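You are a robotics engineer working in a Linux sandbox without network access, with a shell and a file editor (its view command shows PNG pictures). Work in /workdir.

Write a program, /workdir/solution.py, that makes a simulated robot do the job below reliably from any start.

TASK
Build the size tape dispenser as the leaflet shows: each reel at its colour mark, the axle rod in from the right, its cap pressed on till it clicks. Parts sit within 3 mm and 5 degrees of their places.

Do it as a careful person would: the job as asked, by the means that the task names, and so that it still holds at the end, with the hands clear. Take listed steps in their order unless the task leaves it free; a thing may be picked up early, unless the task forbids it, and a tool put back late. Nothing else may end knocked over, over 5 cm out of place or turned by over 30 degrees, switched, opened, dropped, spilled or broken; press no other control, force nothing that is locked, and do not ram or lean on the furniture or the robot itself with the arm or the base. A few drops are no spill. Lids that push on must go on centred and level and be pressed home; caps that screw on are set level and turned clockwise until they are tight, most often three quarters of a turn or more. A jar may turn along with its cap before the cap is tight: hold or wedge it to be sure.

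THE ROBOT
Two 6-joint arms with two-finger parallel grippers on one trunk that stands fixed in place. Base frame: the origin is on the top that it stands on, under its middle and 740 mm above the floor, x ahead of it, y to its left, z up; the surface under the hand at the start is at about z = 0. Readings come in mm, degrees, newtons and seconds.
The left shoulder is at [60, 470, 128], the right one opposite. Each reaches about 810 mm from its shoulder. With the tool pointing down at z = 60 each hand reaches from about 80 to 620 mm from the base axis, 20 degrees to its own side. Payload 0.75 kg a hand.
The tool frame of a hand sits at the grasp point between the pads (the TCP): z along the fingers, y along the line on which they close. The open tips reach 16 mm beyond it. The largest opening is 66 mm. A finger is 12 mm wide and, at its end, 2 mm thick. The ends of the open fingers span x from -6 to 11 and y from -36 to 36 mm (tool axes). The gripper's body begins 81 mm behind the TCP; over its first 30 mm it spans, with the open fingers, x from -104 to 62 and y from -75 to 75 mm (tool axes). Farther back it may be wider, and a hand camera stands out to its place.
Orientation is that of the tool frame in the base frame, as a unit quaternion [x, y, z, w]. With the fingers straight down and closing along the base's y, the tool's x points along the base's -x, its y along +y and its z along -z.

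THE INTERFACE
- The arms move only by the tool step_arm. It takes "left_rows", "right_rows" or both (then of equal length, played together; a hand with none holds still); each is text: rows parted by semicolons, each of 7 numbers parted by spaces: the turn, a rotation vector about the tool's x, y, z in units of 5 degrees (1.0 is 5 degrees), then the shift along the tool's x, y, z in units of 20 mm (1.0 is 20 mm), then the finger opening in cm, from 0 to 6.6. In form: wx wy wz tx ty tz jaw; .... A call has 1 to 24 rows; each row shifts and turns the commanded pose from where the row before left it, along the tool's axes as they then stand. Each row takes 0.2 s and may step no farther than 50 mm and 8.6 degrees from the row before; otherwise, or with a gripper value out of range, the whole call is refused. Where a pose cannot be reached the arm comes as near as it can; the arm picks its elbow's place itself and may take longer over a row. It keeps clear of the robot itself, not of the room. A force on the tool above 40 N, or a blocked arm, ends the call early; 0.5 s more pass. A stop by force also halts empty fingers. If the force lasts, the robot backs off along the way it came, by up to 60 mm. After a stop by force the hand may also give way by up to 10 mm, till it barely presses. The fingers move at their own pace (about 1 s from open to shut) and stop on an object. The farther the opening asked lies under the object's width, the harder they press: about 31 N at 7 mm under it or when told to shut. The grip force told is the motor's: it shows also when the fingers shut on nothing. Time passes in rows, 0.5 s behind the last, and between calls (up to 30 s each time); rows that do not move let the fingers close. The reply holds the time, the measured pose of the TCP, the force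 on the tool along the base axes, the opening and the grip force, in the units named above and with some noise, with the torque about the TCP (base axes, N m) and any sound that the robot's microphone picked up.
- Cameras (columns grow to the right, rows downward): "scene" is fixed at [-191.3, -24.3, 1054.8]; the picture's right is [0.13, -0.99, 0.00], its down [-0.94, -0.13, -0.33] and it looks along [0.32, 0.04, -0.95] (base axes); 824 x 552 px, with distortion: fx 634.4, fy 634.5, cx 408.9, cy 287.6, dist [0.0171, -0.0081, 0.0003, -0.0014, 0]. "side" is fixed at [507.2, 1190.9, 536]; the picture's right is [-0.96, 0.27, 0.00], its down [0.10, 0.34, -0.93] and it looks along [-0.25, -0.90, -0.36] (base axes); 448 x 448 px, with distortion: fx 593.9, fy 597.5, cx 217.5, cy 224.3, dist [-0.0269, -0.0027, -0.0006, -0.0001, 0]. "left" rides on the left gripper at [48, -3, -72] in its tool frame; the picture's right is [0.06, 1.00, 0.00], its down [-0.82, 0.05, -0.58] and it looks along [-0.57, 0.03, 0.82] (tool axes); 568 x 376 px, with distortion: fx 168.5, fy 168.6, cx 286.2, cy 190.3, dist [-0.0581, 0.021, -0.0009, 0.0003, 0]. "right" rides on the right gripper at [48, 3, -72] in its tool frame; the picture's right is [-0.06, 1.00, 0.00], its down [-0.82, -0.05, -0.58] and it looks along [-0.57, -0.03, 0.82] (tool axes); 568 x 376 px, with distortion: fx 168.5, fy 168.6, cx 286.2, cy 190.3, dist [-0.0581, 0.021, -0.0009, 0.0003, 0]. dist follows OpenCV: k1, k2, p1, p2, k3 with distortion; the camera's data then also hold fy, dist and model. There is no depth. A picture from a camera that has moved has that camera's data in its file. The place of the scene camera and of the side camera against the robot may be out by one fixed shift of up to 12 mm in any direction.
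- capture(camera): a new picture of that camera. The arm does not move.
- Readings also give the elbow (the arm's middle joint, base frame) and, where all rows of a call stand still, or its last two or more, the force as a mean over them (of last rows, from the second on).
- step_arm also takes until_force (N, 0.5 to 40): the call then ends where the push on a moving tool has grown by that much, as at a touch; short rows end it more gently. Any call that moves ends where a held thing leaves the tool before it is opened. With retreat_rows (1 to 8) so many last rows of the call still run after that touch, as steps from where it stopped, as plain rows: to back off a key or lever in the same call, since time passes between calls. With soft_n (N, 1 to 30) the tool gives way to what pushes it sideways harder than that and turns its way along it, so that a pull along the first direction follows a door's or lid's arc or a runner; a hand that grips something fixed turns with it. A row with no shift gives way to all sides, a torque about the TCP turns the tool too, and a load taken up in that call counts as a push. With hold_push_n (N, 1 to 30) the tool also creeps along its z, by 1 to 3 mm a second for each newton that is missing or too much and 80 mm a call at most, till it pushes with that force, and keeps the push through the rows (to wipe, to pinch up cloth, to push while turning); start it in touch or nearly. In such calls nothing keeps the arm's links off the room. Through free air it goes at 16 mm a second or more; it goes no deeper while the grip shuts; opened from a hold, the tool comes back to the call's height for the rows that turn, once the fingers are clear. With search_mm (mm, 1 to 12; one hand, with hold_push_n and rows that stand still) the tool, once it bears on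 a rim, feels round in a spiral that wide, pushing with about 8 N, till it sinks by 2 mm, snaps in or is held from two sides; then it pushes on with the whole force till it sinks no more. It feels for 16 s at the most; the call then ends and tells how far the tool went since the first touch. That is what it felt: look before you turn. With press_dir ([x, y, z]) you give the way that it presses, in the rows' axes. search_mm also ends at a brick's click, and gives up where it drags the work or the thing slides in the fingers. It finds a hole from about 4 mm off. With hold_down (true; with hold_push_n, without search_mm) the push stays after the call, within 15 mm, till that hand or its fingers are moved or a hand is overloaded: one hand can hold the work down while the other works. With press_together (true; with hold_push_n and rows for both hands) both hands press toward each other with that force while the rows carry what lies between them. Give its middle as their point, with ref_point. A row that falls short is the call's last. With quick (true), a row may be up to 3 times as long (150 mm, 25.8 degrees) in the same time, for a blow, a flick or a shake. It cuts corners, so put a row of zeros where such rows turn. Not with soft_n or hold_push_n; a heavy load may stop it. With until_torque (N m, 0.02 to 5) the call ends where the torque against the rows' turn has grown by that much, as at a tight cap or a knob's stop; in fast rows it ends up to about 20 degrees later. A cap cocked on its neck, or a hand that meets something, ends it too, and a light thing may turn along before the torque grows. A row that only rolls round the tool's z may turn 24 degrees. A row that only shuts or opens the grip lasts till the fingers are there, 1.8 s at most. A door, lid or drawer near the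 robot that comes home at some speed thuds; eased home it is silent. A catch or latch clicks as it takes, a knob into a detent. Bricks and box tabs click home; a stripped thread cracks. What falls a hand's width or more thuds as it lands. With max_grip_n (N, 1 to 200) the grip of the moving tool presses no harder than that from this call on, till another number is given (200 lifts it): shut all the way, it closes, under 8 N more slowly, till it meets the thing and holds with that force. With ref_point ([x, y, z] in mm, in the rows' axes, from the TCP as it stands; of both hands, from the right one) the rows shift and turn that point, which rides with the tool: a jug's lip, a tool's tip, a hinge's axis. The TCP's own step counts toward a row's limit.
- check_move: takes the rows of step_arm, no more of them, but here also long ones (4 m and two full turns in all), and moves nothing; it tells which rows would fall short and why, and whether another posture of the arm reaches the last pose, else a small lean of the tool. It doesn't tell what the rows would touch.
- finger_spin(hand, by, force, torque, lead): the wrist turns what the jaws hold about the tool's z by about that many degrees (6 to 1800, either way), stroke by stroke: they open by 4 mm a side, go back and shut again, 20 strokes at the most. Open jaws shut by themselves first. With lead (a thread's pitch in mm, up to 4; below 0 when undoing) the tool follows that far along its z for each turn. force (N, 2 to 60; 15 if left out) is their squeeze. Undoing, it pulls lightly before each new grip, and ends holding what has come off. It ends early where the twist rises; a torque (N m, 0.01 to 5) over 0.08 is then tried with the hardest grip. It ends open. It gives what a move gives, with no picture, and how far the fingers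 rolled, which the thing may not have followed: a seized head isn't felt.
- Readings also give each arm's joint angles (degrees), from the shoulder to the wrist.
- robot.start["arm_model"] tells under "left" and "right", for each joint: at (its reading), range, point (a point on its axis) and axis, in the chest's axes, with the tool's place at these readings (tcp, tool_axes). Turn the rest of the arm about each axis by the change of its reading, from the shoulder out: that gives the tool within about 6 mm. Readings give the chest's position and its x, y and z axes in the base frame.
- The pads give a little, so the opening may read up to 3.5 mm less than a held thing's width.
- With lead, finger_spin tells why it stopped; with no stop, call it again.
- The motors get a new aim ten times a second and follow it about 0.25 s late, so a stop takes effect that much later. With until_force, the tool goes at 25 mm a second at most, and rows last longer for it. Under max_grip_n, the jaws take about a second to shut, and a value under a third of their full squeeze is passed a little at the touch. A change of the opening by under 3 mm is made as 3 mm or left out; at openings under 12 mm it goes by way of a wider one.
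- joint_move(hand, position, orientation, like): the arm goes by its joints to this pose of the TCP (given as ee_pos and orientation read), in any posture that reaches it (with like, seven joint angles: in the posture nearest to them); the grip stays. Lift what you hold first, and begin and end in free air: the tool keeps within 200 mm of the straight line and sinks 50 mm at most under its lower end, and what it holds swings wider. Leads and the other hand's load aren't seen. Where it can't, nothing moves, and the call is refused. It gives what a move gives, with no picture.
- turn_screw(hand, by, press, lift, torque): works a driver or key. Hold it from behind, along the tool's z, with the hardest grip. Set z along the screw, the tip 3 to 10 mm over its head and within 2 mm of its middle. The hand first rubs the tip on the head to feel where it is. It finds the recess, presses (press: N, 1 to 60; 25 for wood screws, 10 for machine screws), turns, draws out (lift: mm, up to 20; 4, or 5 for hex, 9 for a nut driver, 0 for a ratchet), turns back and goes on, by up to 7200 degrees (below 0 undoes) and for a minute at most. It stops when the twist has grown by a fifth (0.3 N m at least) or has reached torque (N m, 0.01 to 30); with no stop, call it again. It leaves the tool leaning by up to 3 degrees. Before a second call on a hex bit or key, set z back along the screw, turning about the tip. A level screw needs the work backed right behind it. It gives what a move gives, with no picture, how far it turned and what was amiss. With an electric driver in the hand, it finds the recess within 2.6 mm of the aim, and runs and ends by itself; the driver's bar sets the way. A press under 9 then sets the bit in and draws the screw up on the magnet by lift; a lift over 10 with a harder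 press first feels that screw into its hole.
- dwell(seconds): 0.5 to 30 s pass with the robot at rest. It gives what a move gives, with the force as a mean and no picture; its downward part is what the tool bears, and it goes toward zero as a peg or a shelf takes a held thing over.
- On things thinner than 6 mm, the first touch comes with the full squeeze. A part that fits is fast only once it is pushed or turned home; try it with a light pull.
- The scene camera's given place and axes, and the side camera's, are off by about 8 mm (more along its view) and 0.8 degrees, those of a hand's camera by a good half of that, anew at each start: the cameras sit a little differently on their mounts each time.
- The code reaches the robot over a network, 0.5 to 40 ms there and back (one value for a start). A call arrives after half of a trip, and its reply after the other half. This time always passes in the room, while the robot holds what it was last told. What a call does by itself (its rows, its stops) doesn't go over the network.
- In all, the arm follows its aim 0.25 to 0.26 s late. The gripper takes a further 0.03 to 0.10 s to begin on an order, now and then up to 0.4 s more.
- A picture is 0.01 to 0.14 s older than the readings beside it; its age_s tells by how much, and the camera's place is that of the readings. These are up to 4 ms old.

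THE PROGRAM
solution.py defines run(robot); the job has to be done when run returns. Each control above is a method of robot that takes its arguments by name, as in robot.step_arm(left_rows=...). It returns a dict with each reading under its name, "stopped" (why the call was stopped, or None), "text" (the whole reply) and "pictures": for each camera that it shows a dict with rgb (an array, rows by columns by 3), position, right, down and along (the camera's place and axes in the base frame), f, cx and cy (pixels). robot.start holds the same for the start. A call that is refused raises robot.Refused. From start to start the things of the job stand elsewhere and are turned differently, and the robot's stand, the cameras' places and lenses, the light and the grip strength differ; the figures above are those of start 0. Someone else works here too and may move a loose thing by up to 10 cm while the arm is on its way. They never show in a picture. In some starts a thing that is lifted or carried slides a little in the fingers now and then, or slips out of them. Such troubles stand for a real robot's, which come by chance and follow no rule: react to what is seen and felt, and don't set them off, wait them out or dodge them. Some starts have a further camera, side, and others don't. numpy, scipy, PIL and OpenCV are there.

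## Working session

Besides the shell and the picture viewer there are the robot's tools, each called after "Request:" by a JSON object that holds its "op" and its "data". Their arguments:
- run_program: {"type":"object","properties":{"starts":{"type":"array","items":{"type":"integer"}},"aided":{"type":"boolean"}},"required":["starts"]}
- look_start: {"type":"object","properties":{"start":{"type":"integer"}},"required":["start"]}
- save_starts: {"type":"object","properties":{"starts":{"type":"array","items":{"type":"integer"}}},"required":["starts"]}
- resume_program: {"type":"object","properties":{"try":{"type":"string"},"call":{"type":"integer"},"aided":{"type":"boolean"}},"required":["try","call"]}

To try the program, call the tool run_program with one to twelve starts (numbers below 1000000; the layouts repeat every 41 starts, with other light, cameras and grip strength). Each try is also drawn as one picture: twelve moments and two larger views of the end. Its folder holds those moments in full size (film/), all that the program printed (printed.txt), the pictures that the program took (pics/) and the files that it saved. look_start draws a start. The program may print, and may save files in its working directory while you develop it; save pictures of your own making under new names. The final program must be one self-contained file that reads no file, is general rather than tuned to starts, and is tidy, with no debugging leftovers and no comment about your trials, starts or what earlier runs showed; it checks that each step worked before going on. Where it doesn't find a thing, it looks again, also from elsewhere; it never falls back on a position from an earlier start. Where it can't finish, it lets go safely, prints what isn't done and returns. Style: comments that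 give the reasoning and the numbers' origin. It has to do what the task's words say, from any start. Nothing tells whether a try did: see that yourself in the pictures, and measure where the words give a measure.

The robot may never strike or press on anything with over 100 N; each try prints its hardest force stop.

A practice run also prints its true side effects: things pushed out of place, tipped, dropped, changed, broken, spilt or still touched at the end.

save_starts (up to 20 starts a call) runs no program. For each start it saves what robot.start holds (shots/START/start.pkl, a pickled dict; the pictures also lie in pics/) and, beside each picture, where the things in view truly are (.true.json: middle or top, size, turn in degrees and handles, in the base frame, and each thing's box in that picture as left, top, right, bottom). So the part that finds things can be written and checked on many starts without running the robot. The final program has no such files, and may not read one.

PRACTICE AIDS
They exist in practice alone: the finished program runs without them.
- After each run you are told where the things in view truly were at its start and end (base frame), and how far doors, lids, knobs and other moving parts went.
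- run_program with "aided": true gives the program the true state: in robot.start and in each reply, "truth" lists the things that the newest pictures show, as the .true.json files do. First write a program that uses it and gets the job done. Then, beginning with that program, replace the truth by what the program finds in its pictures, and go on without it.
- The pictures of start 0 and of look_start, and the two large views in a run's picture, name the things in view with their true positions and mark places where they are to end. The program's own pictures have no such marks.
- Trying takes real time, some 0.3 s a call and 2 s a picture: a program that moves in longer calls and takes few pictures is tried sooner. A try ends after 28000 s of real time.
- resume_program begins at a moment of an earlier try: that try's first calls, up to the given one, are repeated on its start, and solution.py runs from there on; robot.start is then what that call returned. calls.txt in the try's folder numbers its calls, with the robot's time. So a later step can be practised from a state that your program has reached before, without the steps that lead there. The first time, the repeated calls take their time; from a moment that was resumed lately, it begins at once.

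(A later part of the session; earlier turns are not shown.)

```bash
cd /workdir && cat src/30_shapes.py src/40_hand.py
```

```text
# ---------------------------------------------------------------------------
# The parts, as measured in close pictures. In each part's own axes y runs along
# the dispenser (to the left), x away from the colour marks and z up.
# ---------------------------------------------------------------------------

COLOURS = ('red', 'yellow', 'green', 'blue')
SLOTS = (84, 42, 0, -42, -84)           # y of the base's slots, and of the holder's
BAYS = dict(zip(COLOURS, (63, 21, -21, -63)))
AXLE_X, AXLE_Z = 4.0, 50.4              # the line of the dividers' holes, in the base's axes


def make_base(H=20.9, HR=22.0, C=0.2, CR=0.2, F=10.5, W=3.3, X=51.3, L0=-62.6, L1=-49.3, LW=16.5, RX=20.65, RW=3.25, RL=14.9, RH=27.0):
    """Two rims, the slots with their chamfers, the colour marks and a pair of ribs in each bay."""
    s = Shape()
    x0, x1 = AXLE_X - X, AXLE_X + X
    s.box((-64, 64), (-110, 110), (0, F - 0.1), 'walnut')
    s.box((-64, x0 - CR), (-110, 110), (F, HR), 'walnut').box((x1 + CR, 64), (-110, 110), (F, HR), 'walnut')
    for y0, y1 in np.r_[-110, (np.array(SLOTS)[::-1, None] + [-W, W]).ravel(), 110].reshape(-1, 2):
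        s.box((x0, x1), (y0, y1), (F, H - C), 'walnut', None)
        s.box((x0, x1), (y0 + C * (y0 > -110), y1 - C * (y1 < 110)), (H - C, H), 'walnut', None)
    s.box((x0 - CR, x0), (-110, 110), (F, H), 'walnut', None).box((x1, x1 + CR), (-110, 110), (F, H), 'walnut', None)
    for y in (-110, 110):
        s.line((x0, y, H), (x1, y, H))
    for y in SLOTS:
        s.box((x0, x1), (y - W, y + W), (F - 0.1, H - C), 'groove')
    for colour, y in BAYS.items():
        s.box((L0, L1), (y - LW, y + LW), (HR, HR + 0.02), colour, 2.0)
        for x in (AXLE_X - RX, AXLE_X + RX):
            s.box((x - RW, x + RW), (y - RL, y + RL), (H, RH), 'walnut')
    return s


def make_divider(N0=32.65, N1=41.35, NZ=22.9, C=2.1, TOP=35.0, W=50.0, HR=6.15, TH=3.1):
    """About the middle of its countersunk hole; two notches in its top."""
    s = Shape()
    s.box((-W, W), (-TH, TH), (-40, NZ), 'ply', 2.0)
    for x0, x1 in ((-W, -N1), (-N0, N0), (N1, W)):
        s.box((x0, x1), (-TH, TH), (NZ, TOP - C), 'ply', None)
        s.box((x0 + C, x1 - C), (-TH, TH), (TOP - C, TOP), 'ply', None)
        for y in (-TH, TH):
            s.line((x0 + C, y, TOP), (x1 - C, y, TOP), 2.0)
            for x in (x0, x1):
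                s.line((x, y, NZ), (x, y, TOP - C), 2.0)
        for x in (x0, x1):
            s.line((x, -TH, TOP - C), (x, TH, TOP - C), 1.5)
    return s.round(HR, (-TH - 0.02, TH + 0.02), 'hole')


def make_holder(X=30.0, W=6.15, H=18.3, P=5.0, G=3.3, E=105.0, L=110.0, B=55.0):
    s = Shape().box((-B, B), (-L, L), (0, P), 'rack')
    for y0, y1 in np.r_[-E, (np.array(SLOTS)[::-1, None] + [-G, G]).ravel(), E].reshape(-1, 2):
        for x in (-X, X):
            s.box((x - W, x + W), (y0, y1), (P, H), 'rack')
    return s


def make_reel(colour, R=28.0, F=1.5, RT=27.0, RH=10.0):
    s = Shape().round(R, (-12, F - 12), colour).round(R, (12 - F, 12), colour)
    return s.round(RT, (F - 12, 12 - F), 'tape').round(RH, (-12.02, 12.02), 'hole')


def make_cap(R=11.0, H=10.0):
    """Its opening faces -y."""
    return Shape().round(R, (-H, H), 'orange', spacing=1.2)


def make_rod():
    """About the face of its knob."""
    return Shape().round(12, (-18, 0), 'black', spacing=1.5).round(4, (0, 178), 'steel').round(2.5, (178, 188), 'steel')


def make_roller():
    return Shape().round(8, (-100, -90), 'brass').round(4, (-90, 90), 'brass').round(8, (90, 100), 'brass')


def make_rack(slots):
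    """The holder with dividers in these slots, as one blot of colour."""
    s = Shape().box((-55, 55), (-110, 110), (0, 5), 'rack')
    for y in slots:
        s.box((-50, 50), (y - 3, y + 3), (5, 80), 'ply')
    return s


BASE, DIVIDER, HOLDER = make_base(), make_divider(), make_holder()
CAP, ROD, ROLLER = make_cap(), make_rod(), make_roller()
REELS = {colour: make_reel(colour) for colour in COLOURS}
BOARD = Shape().box((-115, 115), (-140, 140), (0, 8), 'board')
LYING = turn('x', 90)       # a reel or the cap with its axis upright


# ---------------------------------------------------------------------------
# The hand. Its camera sits up to 10 mm from its stated place, so it is placed
# anew by the outlines of the fingers, which it always sees.
# ---------------------------------------------------------------------------

OPEN = 66.0
# The cameras' mean poses in their tools' axes, as steps.
MOUNTS = dict(left=(46.9, -2.9, -71.8, -28.06, -26.45, 83.62), right=(46.9, 2.9, -71.8, -26.86, -28.55, 90.21))
# Straight pieces of a finger's outline, measured in pictures (tool axes, y from its pad):
# the two ends, how many samples, the way to the bright side, the least opening that shows it.
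FINGER_OUTLINE = (((6.17, 0.06, 16.3), (-1.6, -0.02, 15.52), 5, (0, -1, 0), 0),
                  ((-1.9, 0.16, 14.45), (-23.04, 5.87, -44.8), 24, (0, -1, 0), 0),
                  ((8.39, 1.68, 16.3), (15.81, 17.96, -20.98), 16, (1, 0, 0.3), 0),
                  ((9.41, 6.34, -40.69), (7.38, 5.55, -30.58), 6, (-1, 0, 0), 50),
                  ((15.57, 7.81, -55.54), (7.58, 7.71, -55.56), 8, (0, 0, 1), 35),
                  ((10.14, 6.47, -43.25), (14.81, 7.08, -48.26), 8, (-1, 0, -1), 35))
# A finger's cross-sections from tip to root: z, least and greatest x, inner and outer y.
FINGER = np.array([(16, -3, 9, 0, 2), (8, -5, 10, 0, 5.5), (0, -7.5, 12, 0, 9), (-10, -11, 14, 1, 13.5),
                   (-21, -15, 16, 2, 18), (-35, -20, 20, 4, 24), (-50, -25, 24, 6, 40), (-66, -25, 24, 6, 42)])
# The rest of the hand as boxes: rail, camera, bracket and motor.
HAND_BOXES = (((-26, 26), (-75, 75), (-111, -81)), ((30, 62), (-16, 16), (-100, -70)),
              ((-104, -26), (-26, 26), (-135, -86)), ((-32, 32), (-38, 38), (-200, -111)))
HAND_BODY = np.concatenate([Shape().box(*bounds, 'black', 18.0).points for bounds in HAND_BOXES])


def hand_shape(gap):
    s = Shape()
    for (z1, *thin), (z0, *thick) in zip(FINGER, FINGER[1:]):
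        x0, x1, y0, y1 = np.mean([thin, thick], 0)
        s.box((x0, x1), (gap / 2 + y0, gap / 2 + y1), (z0, z1), 'black', None)
        s.box((x0, x1), (-gap / 2 - y1, -gap / 2 - y0), (z0, z1), 'black', None)
    for bounds in HAND_BOXES:
        s.box(*bounds, 'black', None)
    return s


def hand_points(gap):
    """Points all over the hand, for judging its clearance."""
    fingers = [(x, side * (gap / 2 + y), z) for z, x0, x1, y0, y1 in FINGER
               for x in (x0, (x0 + x1) / 2, x1) for y in (y0, y1) for side in (-1, 1)]
    return np.r_[fingers, HAND_BODY]


def finger_samples(gap):
    """Points on both fingers' outlines, the outline's direction there and the way to the bright side."""
    samples = [(np.multiply((p + (0, gap / 2, 0), unit(np.subtract(b, a)), bright), (1, side, 1)))
               for side in (-1, 1) for a, b, n, bright, least in FINGER_OUTLINE if gap >= least
               for p in np.linspace(a, b, n)]
    return np.array(samples).transpose(1, 0, 2)


def find_mount(pictures, usual):
    """The camera's pose in the tool's axes, from pictures that show the empty fingers."""
    def outline(pic, mount):
        points, tangents, bright = finger_samples(pic.gap)
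        uv, ahead, aside = (pic.pixels(apply(inv(mount), p))
                            for p in (points, points + 0.1 * tangents, points + 0.1 * bright))
        across = unit(ahead - uv)[:, ::-1] * [-1, 1]
        return points, uv, across * np.sign(((aside - uv) * across).sum(1))[:, None]

    def mount_at(x):
        return shift(*x[:3]) @ usual @ step_pose(np.r_[0, 0, 0, x[3:]])

    # First every whole millimetre within 12 mm, for the darkest fingers on the brightest ground.
    shifts = np.stack(np.meshgrid(*[np.arange(-12, 12.1)] * 3), -1).reshape(-1, 3)
    score = 0
    for pic in pictures[:3]:
        points, _, across = outline(pic, usual)
        uv = pic.pixels(apply(inv(usual), points[::2] - shifts[:, None]))
        light = np.log(cv2.GaussianBlur(pic.features[..., 0], (0, 0), 1.5) + 8)
        step = pic.sample(uv + 3 * across[::2], light) - pic.sample(uv - 3 * across[::2], light)
        score = score + np.clip(step, -1, 0.7).sum(1)
    x = np.r_[shifts[score.argmax()], 0, 0, 0]
    stiffness = np.array([5, 5, 5, 0.3, 0.3, 0.3]) ** -2
    for reach in (5, 4, 3, 2, 1.5, 1.5):
        H, pull = np.diag(stiffness), -stiffness * x
        for pic in pictures:
            _, uv, across = outline(pic, mount_at(x))
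            offset, weight = nearest_edges(pic, uv, across, np.tile([50.0, 0, 0], (len(uv), 1)), reach)
            weight = weight / (1 + (offset / max(reach / 3, 0.4)) ** 2) ** 2 * 4 / len(pictures)
            J = np.array([((outline(pic, mount_at(x + 0.01 * e))[1] - uv) * across).sum(1) * 100 for e in np.eye(6)])
            H, pull = H + (J * weight) @ J.T, pull + (J * weight) @ offset
        x = x + np.linalg.solve(H, pull)
    return mount_at(x)


def finger_mask(pic, mount):
    """The pixels that the fingers cover: all below these two lines and outward of them."""
    mask = np.zeros((pic.height, pic.width), np.uint8)
    for side in (-1, 1):
        for corners, drop in (([(17.4, 21, -27.5), (8, 0.5, 16.8), (-2.3, 0, 15.8), (-25.6, 6.5, -52.5), (-18, 8, -70)], 60),
                              ([(23, 60, -41), (23, 6, -41), (-18, 8, -70)], 0)):
            line = np.concatenate([np.linspace(a, b, 8) for a, b in zip(corners, corners[1:])])
            uv = pic.pixels(apply(inv(mount), (line + (0, pic.gap / 2, 0)) * (1, side, 1)))
            far = pic.width / 2 + 500 * side
            uv = np.r_[[[far, uv[0, 1] + drop]], uv, [[uv[-1, 0], 600], [far, 600]]]
            cv2.fillPoly(mask, [np.round(uv).astype(np.int32)], 1)
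    return cv2.dilate(mask, np.ones((7, 7), np.uint8)) > 0
```

```bash
cd /workdir && cat src/50_arm.py src/60_setup.py
```

```text
# ---------------------------------------------------------------------------
# One arm. Its readings are off by a fixed angle in each joint and a fixed shift,
# which calibrate() finds; all poses given to it or taken from it are true ones.
# ---------------------------------------------------------------------------

class Trouble(Exception):
    """A step did not go as planned."""


class Stopped(Trouble):
    """The robot ended a move early."""


class Arm:
    def __init__(self, robot, side):
        self.robot, self.side = robot, side
        self.sign = 1 if side == 'left' else -1
        self.shoulder = np.array([60.0, 470.0 * self.sign, 128.0])
        self.errors, self.drag = np.zeros(9), np.ones(6)
        self.mount = step_pose(MOUNTS[side])
        self.read(robot.start)
        self.aim, self.jaw = self.q.copy(), OPEN
        # Out of the other arm's way and out of the scene camera's view.
        self.rest = shift(290, 490 * self.sign, 210) @ DOWN

    def read(self, reply):
        """Takes the joint angles from a reply, refined by the TCP's pose, which has more digits."""
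        def get(name):
            return np.array(reply[self.side + '_' + name], float)

        # The third of the seven angles is no joint; the left arm counts its turns the other way.
        q = get('joint angles')[[0, 1, 3, 4, 5, 6]] * [-self.sign, 1, 1, -self.sign, 1, -self.sign]
        T = forward(self.shoulder, q)
        tilt = Rotation.from_quat(get('orientation')) * Rotation.from_matrix(T[:3, :3]).inv()
        off = np.r_[get('ee_pos') - T[:3, 3], np.degrees(tilt.as_rotvec())]
        J, trust = jacobian(self.shoulder, q), np.array([1, 1, 1, 2, 2, 2.0])
        self.q = q + np.linalg.solve((J.T * trust) @ J + 4 * np.eye(6), (J.T * trust) @ off)
        self.gap, self.force = float(get('finger_gap')), get('ft_force')
        self.reply = reply

    def pose_at(self, q, errors=None):
        errors = self.errors if errors is None else errors
        return forward(self.shoulder + errors[6:], q + errors[:6])

    @property
    def T(self):
        return self.pose_at(self.q)

    def joints_for(self, T, near=None):
        return backward(self.shoulder + self.errors[6:], T, near) - self.errors[:6]

    def room(self, T):
        """How easily the arm takes this pose, roughly in degrees to spare; below 0 it cannot.

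        An elbow under 32 degrees is nearly straight and cannot be placed finely, and a
        wrist bent by under 12 degrees has to whirl its forearm about for small turns.
        """
        q = self.joints_for(T)
        return min((q - JOINT_LOW).min() - 6, (JOINT_HIGH - q).min() - 6, q[2] - 32, q[4] - 12)

    def friction(self):
        """How far each joint rests short of its aim, in degrees, as slow sweeps show it.
        At the shoulder and the elbow it grows with the arm's overhang."""
        overhang = np.clip(self.q[1], -10, 50) + 10
        return self.drag * [0.25, 0.26 + 0.012 * overhang, 0.32 + 0.003 * overhang, 0.08, 0.08, 0.2]

    def rows(self, aims):
        """The rows that take the commanded pose through these joint angles."""
        poses = [forward(self.shoulder, q) for q in [self.aim] + list(aims)]
        steps = [pose_step(inv(A) @ B) for A, B in zip(poses, poses[1:])]
        return ';'.join(' '.join('%.5f' % v for v in np.r_[s[3:] / 5, s[:3] / 20, self.jaw / 10]) for s in steps)

    def send(self, aims, **options):
        for i in range(0, len(aims), 24):
            part = aims[i:i + 24]
            self.read(self.robot.step_arm(**{self.side + '_rows': self.rows(part)}, **options))
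            self.aim = part[-1]
            if self.reply['stopped']:
                self.aim = self.q.copy()
                raise Stopped('the %s arm was stopped: %s' % (self.side, self.reply['stopped']))

    def follow(self, path, touching=False, **options):
        """Moves through joint angles, each aimed past by its friction in the way that it moves."""
        friction, start = self.friction(), self.q
        first = lead = np.clip(self.aim - start, -friction, friction)
        aims = []
        for before, q in zip([start] + path, path):
            lead = np.clip(lead + 5 * (q - before), -friction, friction)
            aims.append(q + lead)
        self.send(self.thinned(aims), **options)
        if not touching:
            # The robot does not tell its aim, so in free air it is reckoned anew from where the
            # joints came to rest. One that turned about and fell short has more friction than thought.
            turned = (first * lead < -0.8 * friction ** 2) & (np.abs(path[-1] - start) > 1)
            short = np.clip((path[-1] - self.q) / (2 * lead + 1e-9), -0.6, 0.6)
            self.drag[:3] = np.clip(self.drag * (1 + 0.2 * short * turned), 0.6, 2.0)[:3]
            self.aim = self.q + lead

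    def thinned(self, aims):
        """The same way with more steps wherever one is longer than a row may be."""
        result = []
        for a, b in zip([self.aim] + aims, aims):
            step = pose_step(inv(forward(self.shoulder, a)) @ forward(self.shoulder, b))
            n = int(max(norm(step[:3]) / 42, norm(step[3:]) / 7.6)) + 1
            result += list(np.linspace(a, b, n + 1)[1:])
        return result

    def line(self, T, pace=30.0, about=(0, 0, 0), **options):
        """Straight to T, at pace mm a row at most; the point about (tool axes) goes straight."""
        start, end, path = self.T @ shift(*about), T @ shift(*about), [self.q]
        step = pose_step(inv(start) @ end)
        n = int(max(norm(step[:3]), 4.3 * norm(step[3:])) / pace) + 1
        for i in range(n):
            P = between(start, end, (i + 1) / n) @ inv(shift(*about))
            path.append(self.joints_for(P, path[-1]))
            if norm((self.pose_at(path[-1]) - P)[:3, 3]) > 1 or path[-1][2] < 18:
                raise Trouble('the %s arm cannot reach %s' % (self.side, P[:3, 3].round()))
        self.follow(path[1:], **options)

    def miss(self, T, points, way):
        """How far the points (tool axes) lie from where T puts them; along way it counts less."""
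        off = apply(self.T, points) - apply(T, points)
        return norm(off - 0.6 * np.outer(off @ way, way), axis=1).max()

    def settle(self, T, tolerance=0.8, points=((0, 0, 0),), way=UP, tries=8):
        """Corrects till the miss is within tolerance. Each move scatters by nearly a
        millimetre, so the tolerance is eased a little with every try."""
        for attempt in range(tries):
            if self.miss(T, points, way) < tolerance * (1 + 0.1 * attempt) \
                    and norm(pose_step(inv(self.T) @ T)[3:]) < 1.2:
                break
            self.line(T)
        return self.miss(T, points, way)

    def way(self, start, T, floor=0.0):
        """Joint angles from start to the pose T, lifted where the TCP would sag below floor."""
        end = self.joints_for(T)
        poses = [self.pose_at(q) for q in np.linspace(start, end, 13)]
        steps = np.array([pose_step(inv(A) @ B) for A, B in zip(poses, poses[1:])])
        n = int(12 * max(norm(steps[:, :3], axis=1).max() / 36, norm(steps[:, 3:], axis=1).max() / 7)) + 2
        path = []
        for share in np.linspace(0, 1, n + 1)[1:]:
            q = start + (end - start) * (share - 0.06 * np.sin(2 * np.pi * share))
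            P = self.pose_at(q)
            sag = min(floor, T[2, 3], poses[0][2, 3]) - P[2, 3]
            path.append(self.joints_for(shift(z=sag) @ P, q) if sag > 0 else q)
        return path

    def swing(self, T, floor=0.0):
        self.follow(self.way(self.q, T, floor))

    def raised(self, T, height):
        """T lifted to height, and drawn toward the shoulder if it is out of reach there."""
        return self.within_reach(shift(z=max(height - T[2, 3], 0)) @ T)

    def within_reach(self, T):
        for _ in range(60):
            if self.joints_for(T)[2] > 26:
                break
            T = shift(*4 * unit((self.shoulder - T[:3, 3])[:2])) @ T
        return T

    def grip(self, jaw, **options):
        self.jaw = float(np.clip(jaw, 0, OPEN))
        self.send([self.aim], **options)

    def picture(self):
        self.read(self.robot.dwell(seconds=0.5))
        pic = Picture(self.robot.capture(camera=self.side)['pictures'][self.side])
        pic.q, pic.gap = self.q, self.gap
        return self.place(pic)

    def place(self, pic):
        """Puts a picture of this hand's camera where the arm was when it was taken."""
        pic.tool = self.pose_at(pic.q)
        pic.pivot, pic.T = pic.tool.copy(), pic.tool @ self.mount
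        pic.blind = finger_mask(pic, self.mount)
        return pic

    def view_of(self, point, facing, distance):
        """The pose that shows point from distance, in the part of the picture clear of the fingers."""
        sight = self.mount[:3, 3] + distance * unit([-0.25, 0, 0.97])
        return self.within_reach(pose(np.asarray(point) - facing[:3, :3] @ sight, facing[:3, :3]))


# ---------------------------------------------------------------------------
# Calibration: both hands look at the base from several sides.
# ---------------------------------------------------------------------------

# For the left hand: turn about the upright, pitch, sideways lean, distance and opening.
CALIBRATION_VIEWS = ((0, 0, -10, 210, OPEN), (0, 15, -25, 150, 40), (30, -20, 0, 160, OPEN),
                     (-45, 0, 0, 140, 52), (-90, -30, 0, 150, OPEN), (-120, 10, 0, 150, 40),
                     (-80, 20, 0, 140, OPEN), (0, -15, -20, 140, OPEN))


def solve_errors(arms, views, base):
    """The arms' errors and the base's pose that explain the views best, and the worst miss in mm."""
    usual = np.tile([1.5, 0.6, 0.6, 3.0, 1.2, 2.0, 3.0, 3.0, 3.0], 2)

    def misses(x):
        return [pose_step(inv(level_pose(*x[18:]) @ camera @ inv(arm.mount))
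                          @ arm.pose_at(q, x[9 * arms.index(arm):][:9])) for arm, q, camera, _ in views]

    def residuals(x):
        return np.concatenate([trust @ miss for (_, _, _, trust), miss in zip(views, misses(x))] + [x[:18] / usual])

    x = np.r_[arms[0].errors, arms[1].errors, base[0, 3], base[1, 3], yaw_of(base)]
    x = least_squares(residuals, x, loss='soft_l1', f_scale=2.0).x
    arms[0].errors, arms[1].errors = x[:9], x[9:18]
    return level_pose(*x[18:]), norm(np.array(misses(x))[:, :3], axis=1).max()


def calibrate(arms, base):
    """Finds the cameras' mounts and the arms' errors. Gives the base's pose, or None if the
    views do not agree, as when the base has been moved meanwhile."""
    views, failures = [], 0
    for arm in arms:
        pictures = []
        for yaw, pitch, lean, distance, jaw in CALIBRATION_VIEWS:
            facing = turn('x', lean * arm.sign) @ turn('z', yaw * arm.sign) @ turn('y', pitch) @ DOWN
            T = arm.view_of(apply(base, (0, 20 * arm.sign, 20)), facing, distance)
            arm.jaw = jaw
            # 112 mm clears the dividers in their holder even while the arm is still uncertain.
            arm.swing(arm.raised(T, 112 if abs(T[1, 3] - base[1, 3]) > 75 else 85), 112)
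            pic = arm.picture()
            pictures.append(pic)
            if len(pictures) in (1, 3, len(CALIBRATION_VIEWS)):
                for old in pictures:
                    old.blind[:] = False
                arm.mount = find_mount(pictures, step_pose(MOUNTS[arm.side]))
                arm.place(pic)
            known = sum(view[0] is arm for view in views)
            doubt = np.array([6, 6, 6, 3, 3, 3.0]) / (1 + min(known, 2))
            body = Body(BASE, base)
            if known == 0:
                for _, seen in spot(pic, BASE, base, 21, 130, range(-20, 21, 4), 3.0, 1):
                    pic.move(base @ inv(seen))
            pic.sigma = doubt
            search(pic, [body])
            fit([pic], [body], (4, 3, 2, 1.5))
            trace('calib', pic, [body])
            if body.seen > 150 and body.match > 0.55:
                noise = pic.covariance + np.diag([0.3, 0.3, 0.3, 0.12, 0.12, 0.12]) ** 2
                views.append((arm, pic.q, inv(base) @ pic.T, np.linalg.cholesky(inv(noise)).T))
                base, worst = solve_errors(arms, views, base)
                failures += 2 * (worst > 4)
            else:
                failures += 1
            if failures > 2:
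                return None
        arm.swing(arm.rest, 150)
        note('calibrated', arm.side, len(views), worst, arm.errors, arm.mount[:3, 3], base[:2, 3], yaw_of(base))
    return base
```

```bash
cd /workdir && cat src/70_bench.py
```

```text
# ---------------------------------------------------------------------------
# The bench: where the parts are, how to see them and how to move among them
# ---------------------------------------------------------------------------

class Part:
    """A thing on the bench. It lies loose, or rides on another part or in a hand."""

    def __init__(self, name, shape, T=np.eye(4), on=None, width=0.0):
        self.name, self.shape, self.on, self.local = name, shape, on, T
        self.width, self.seated = width, False

    @property
    def T(self):
        return self.local if self.on is None else self.on.T @ self.local

    def put(self, T, on=None):
        self.on, self.local = on, T if on is None else inv(on.T) @ T


# How far a pose may be off before a look (mm and degrees, along and about its own axes).
ON_TABLE = (3, 3, 1.5, 0.5, 0.5, 2)
LOOSE = (4, 4, 4, 7, 0, 7)
IN_HAND = (0.4, 3, 3, 5, 0, 1)
IN_BAY = (0.5, 1, 0.5, 0.5, 0, 0.5)
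IN_SLOT = (0.7, 0.3, 0.3, 1.5, 0.2, 0.3)
# The mast's foot and pole, and an arm's pedestal.
MAST = Shape().round(48, (0, 700), 'black', spacing=None)
PEDESTAL = Shape().round(112, (0, 25), 'black', spacing=None).round(75, (0, 170), 'black', spacing=None)
LEAFLET = Shape().box((0, 200), (0, 600), (0, 330), 'table', None)


class Bench:
    def __init__(self, robot):
        self.robot = robot
        self.left, self.right = self.arms = [Arm(robot, 'left'), Arm(robot, 'right')]
        self.base, self.holder, self.board = Part('base', BASE), Part('holder', HOLDER), Part('board', BOARD)
        self.dividers = [Part('divider', DIVIDER, shift(0, y, 45), self.holder, 6) for y in SLOTS[::-1]]
        self.reels = {colour: Part(colour + ' reel', REELS[colour], width=55) for colour in COLOURS}
        self.rod, self.cap = Part('rod', ROD, width=8), Part('cap', CAP, width=22)
        self.rollers = [Part('roller', ROLLER, width=8) for _ in range(2)]
        self.parts = [self.base, self.holder, self.board, *self.dividers, *self.reels.values(),
                      self.rod, self.cap, *self.rollers]
        self.fixtures = [Part('mast', MAST, LYING)]
        self.fixtures += [Part('pedestal', PEDESTAL, shift(*arm.shoulder[:2]) @ LYING) for arm in self.arms]
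        self.scene_error = np.eye(4)

    def load(self, arm):
        return next((part for part in self.parts if part.on is arm), None)

    def other(self, arm):
        return self.arms[arm is self.left]

    # ----- seeing -----

    def scene(self):
        pic = Picture(self.robot.capture(camera='scene')['pictures']['scene'])
        pic.move(self.scene_error)
        return pic

    def outline(self, part):
        """What to look for when a part is lost: its shape, the height of most of it, its likely turns."""
        if part is self.holder:
            slots = [d.local[1, 3] for d in self.dividers if d.on is part]
            return make_rack(slots), 45, range(-30, 31, 5)
        if part is self.base:
            return BASE, 21, range(-45, 46, 4)
        if part is self.board:
            return BOARD, 8, range(-15, 16, 3)
        return part.shape, part.T[2, 3] + 10, (0,)

    def spot(self, pic, part, radius, cell, least):
        shape, level, yaws = self.outline(part)
        found = spot(pic, shape, part.T, level, radius, yaws, cell, 1)
        note('spot', part.name, [(round(s, 2), T[:2, 3], round(yaw_of(T))) for s, T in found])
        if found and found[0][0] > least:
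            part.put(found[0][1])
            return True
        return False

    def survey(self):
        """Calibrates the arms at the base, then finds everything else with the scene camera."""
        for _ in range(4):
            for arm in self.arms:
                arm.line(arm.raised(arm.T, 150))
                arm.swing(arm.rest, 150)
            self.base.put(shift(300, 0))
            if self.spot(self.scene(), self.base, 280, 4, 0.25):
                base = calibrate(self.arms, self.base.T)
                if base is not None:
                    break
        else:
            raise Trouble('the base was not found')
        pic = self.scene()
        if self.spot(pic, self.base, 60, 3, 0.25):
            self.scene_error = shift(*(base - self.base.T)[:2, 3])
            pic.move(self.scene_error)
        self.base.put(base)
        self.holder.put(shift(300, 290))
        self.spot(pic, self.holder, 200, 3, 0.15)
        self.board.put(shift(320, -300))
        self.spot(pic, self.board, 150, 4, 0.15)
        for part in [*self.reels.values(), self.cap]:
            part.put(shift(330, -230, 16) @ LYING)
            self.spot(pic, part, 380, 2.5, 0.25)
        for part, x, y in ((self.rollers[0], 0, -39), (self.rollers[1], 0, -77), (self.rod, -85, -115)):
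            part.put(self.board.T @ shift(x, y, 26) @ turn('z', -90), self.board)
        # The leaflet leans back at about 27 degrees, behind the base; the hands keep out of all that room.
        self.leaflet = Part('leaflet', LEAFLET, shift(base[0, 3] + 145, -265) @ turn('y', 27))
        self.fixtures.append(self.leaflet)

    def measure(self, pic, doubts):
        """Fits the parts named in doubts, with what sits in them; the others only hide things."""
        bodies = {}
        for part in self.parts:
            rides = part.on in doubts and part.on is not self.board
            if part in doubts or rides or norm(part.T[:2, 3] - pic.T[:2, 3]) < 260:
                sigma = doubts.get(part, (0,) * 6 if not rides else IN_SLOT if part.shape is DIVIDER else IN_BAY)
                bodies[part] = Body(part.shape, part.T, sigma, bodies.get(part.on), part in doubts or rides)
        fit([pic], list(bodies.values()), (7, 5, 3, 2, 1.5))
        trace('+'.join(part.name for part in doubts), pic, list(bodies.values()))
        return bodies

    # ----- moving -----

    def crowding(self, arm, T, gap, ignore=(), load=None):
        """0 for a hand that is well clear of everything, more when it is near, infinite when too near.
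        The fingers' ends may come within 2.5 mm; the rest, whose place is less sure, within 7."""
        points = hand_points(gap)
        margins = np.where(points[:, 2] > -25, 2.5, 7.0)
        if load is not None:
            points = np.r_[points, apply(load.local, load.shape.points[::9])]
            margins = np.r_[margins, np.full(len(points) - len(margins), -2.0)]
        points = apply(T, points)
        spare = [(points[:, 2] - margins).min()]
        for part in self.parts + self.fixtures:
            if part not in ignore and part.on is not arm:
                spare.append((part.shape.distance(apply(inv(part.T), points), 30) - margins).min())
        spare = np.array(spare)
        return np.inf if spare.min() < 0 else (np.maximum(1 - spare / 16, 0) ** 2).sum()

    def strain(self, arm, T):
        """0 for a pose that the arm takes easily, more near its limits, infinite beyond them."""
        room = min(arm.room(T), arm.room(shift(z=30) @ T) + 6)
        return np.inf if room < 0 else max(1 - room / 20, 0) ** 2

    def headroom(self, arm, T):
        """The TCP's height at which the hand and its load pass over the dividers (83 mm)."""
        points, load = hand_points(arm.gap), self.load(arm)
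        if load is not None:
            points = np.r_[points, apply(load.local, load.shape.points)]
        return 102 - (points @ T[2, :3]).min()

    def travel(self, arm, T):
        """To T over the top of everything: up, across and down. A short way is taken straight."""
        step = pose_step(inv(arm.T) @ T)
        if norm(step[:3]) < 25 and norm(step[3:]) < 12:
            return arm.line(T)
        height = max(self.headroom(arm, arm.T), self.headroom(arm, T))
        if arm.T[2, 3] < height - 8:
            arm.line(arm.raised(arm.T, height))
        above, load = arm.raised(T, height), self.load(arm)
        path = arm.way(arm.q, above, height)
        if any(np.isinf(self.crowding(arm, arm.pose_at(q), arm.gap, load=load)) for q in path[1:-1:2]):
            via = between(arm.T, above, 0.5)
            via[:3, 3] = 290, 290 * arm.sign, height + 40
            path = arm.way(arm.q, via if arm.room(via) > 0 else pose(via[:3, 3]) @ DOWN, height)
            path += arm.way(path[-1], above, height)
        arm.follow(path)
        if T[2, 3] < height:
            arm.line(T)

    def park(self, arm):
        if norm((arm.T - arm.rest)[:3, 3]) > 30:
            self.travel(arm, arm.rest)

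    def approach(self, arm, T):
        """Up to a pose where the hand should meet nothing; 14 N is more than the joints' friction shows."""
        arm.line(between(arm.T, T, min(1, 6 / max(norm((T - arm.T)[:3, 3]), 1))))
        arm.line(T, 12, until_force=14)

    # ----- picking up and setting down -----

    def take(self, arm, part, width):
        """Closes the fingers, which stand open about the part, and checks that they hold it."""
        arm.grip(0)
        note('took', part.name, arm.gap)
        if not width - 5 < arm.gap < width + 3:
            arm.grip(width + 14)
            raise Trouble('the %s was not between the fingers' % part.name)
        # The pads have centred the part and squared it. A round part's x is now counted
        # along the closing line, so that its z points toward the hand.
        local, k = inv(arm.T) @ part.T, 1
        if part.shape is not DIVIDER:
            across = np.cross(local[:3, 1], (0, 1, 0))
            local, k = spun(local, across * -np.sign(across[2] + 1e-9)), 0
        squaring = step_pose(np.r_[0, 0, 0, np.degrees(np.cross(local[:3, k], (0, np.sign(local[1, k]), 0)))])
        part.on, part.local, part.seated = arm, pose(local[:3, 3] * [1, 0, 1], (squaring @ local)[:3, :3]), False

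    def check_hold(self, arm, part):
        """Measures how the part lies in the hand."""
        body = self.measure(arm.picture(), {part: IN_HAND})[part]
        note('hold', pose_step(inv(part.T) @ body.T), body.spread)
        if body.match > 0.45:
            part.put(body.T, arm)

    def sight(self, arm, part):
        """A close look at a loose part, which may have been moved by up to 100 mm."""
        pic = arm.picture()
        if self.spot(pic, part, 125, 2, 0.2):
            body = self.measure(pic, {part: LOOSE})[part]
            if body.match > 0.45:
                note('sight', part.name, body.T[:3, 3], body.T[:3, 1], body.spread)
                return part.put(body.T)
        raise Trouble('the %s is not where it was' % part.name)

    def effort(self, arm, poses, gap, ignore=(), load=None):
        """The cost of taking these poses one after another: strain, crowding and twist of the wrist."""
        cost = sum(self.strain(arm, T) for T in poses)
        if cost < np.inf:
            q = np.array([arm.joints_for(T) for T in poses])
            if np.abs(np.diff(q, axis=0)).max(initial=0) > 80:
                return np.inf
            cost += 0.15 * norm(q[0, [3, 5]] / 120) ** 2
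            cost += sum(self.crowding(arm, T, gap, ignore, load) for T in poses)
        return cost

    def choose(self, arm, part, grasps, at=None):
        """Of the grasps (tool poses in the part's axes, each with a cost) the best and its whole cost."""
        at = part.T if at is None else at
        best = None, np.inf
        for G, cost in grasps:
            if cost < best[1]:
                cost += self.effort(arm, [at @ G], min(part.width + 22, OPEN), [part])
                best = (G, cost) if cost < best[1] else best
        return best

    def fetch(self, arm, part, grasps):
        """Looks at a loose part from above the best grasp, picks it up and measures how it is held."""
        G = None
        for _ in range(5):
            if G is None or np.isinf(self.choose(arm, part, [(G, 0)])[1]):
                G = self.choose(arm, part, grasps)[0]
            if G is None:
                raise Trouble('there is no room to grasp the %s' % part.name)
            arm.jaw, before = OPEN, part.T @ G
            self.travel(arm, arm.within_reach(shift(z=50) @ before))
            self.sight(arm, part)
            T = part.T @ G
            if norm((T - before)[:3, 3]) < 15 and self.choose(arm, part, [(G, 0)])[1] < np.inf:
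                break
        else:
            raise Trouble('the %s does not stay in view' % part.name)
        arm.jaw = min(part.width + 22, OPEN)
        arm.line(arm.within_reach(shift(z=42) @ T))
        self.approach(arm, shift(z=3) @ T)
        arm.settle(T, 1.0)
        self.take(arm, part, part.width)
        arm.line(arm.within_reach(shift(z=35) @ arm.T), 10)
        self.check_hold(arm, part)

    def lower(self, arm, part, P):
        """Lowers the held part till it rests at P, then takes the push off it."""
        T = P @ inv(part.local)
        self.approach(arm, shift(z=7) @ T)
        arm.settle(shift(z=4) @ T, 1.0, [part.local[:3, 3]])
        arm.line(shift(z=-2) @ T, 3, touching=True)
        note('lowered', pose_step(inv(P) @ part.T), arm.force)
        arm.line(arm.T, touching=True)

    def set_down(self, arm, part, P):
        """Sets the held part on the table at P and opens the fingers."""
        self.travel(arm, arm.within_reach(shift(z=30) @ P @ inv(part.local)))
        self.check_hold(arm, part)
        self.lower(arm, part, P)
        arm.grip(part.width + 22)
        part.put(pose(np.r_[part.T[:2, 3], P[2, 3]], P[:3, :3]))

    def free_place(self, part, near, poses, cost_of):
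        """The best pose for the part on the bare table, of those that poses(x, y) offers.
        The grid keeps between the mast and the leaflet and inside the arms' pedestals."""
        grid = np.array([(x, y, 10.0) for x in range(110, 421, 25) for y in range(-450, 451, 25)])
        for other in self.parts + self.fixtures:
            if other is not part:
                grid = grid[other.shape.distance(apply(inv(other.T), grid), 60) > 48]
        found = []
        for x, y, _ in sorted(grid, key=lambda p: norm(p[:2] - near)):
            cost, P = cost_of(poses(x, y))
            if cost < np.inf:
                found.append((cost + norm(np.subtract((x, y), near)) / 400, P))
            if len(found) == 6:
                break
        if not found:
            raise Trouble('there is no free place for the %s' % part.name)
        return min(found, key=lambda entry: entry[0])[1]
```

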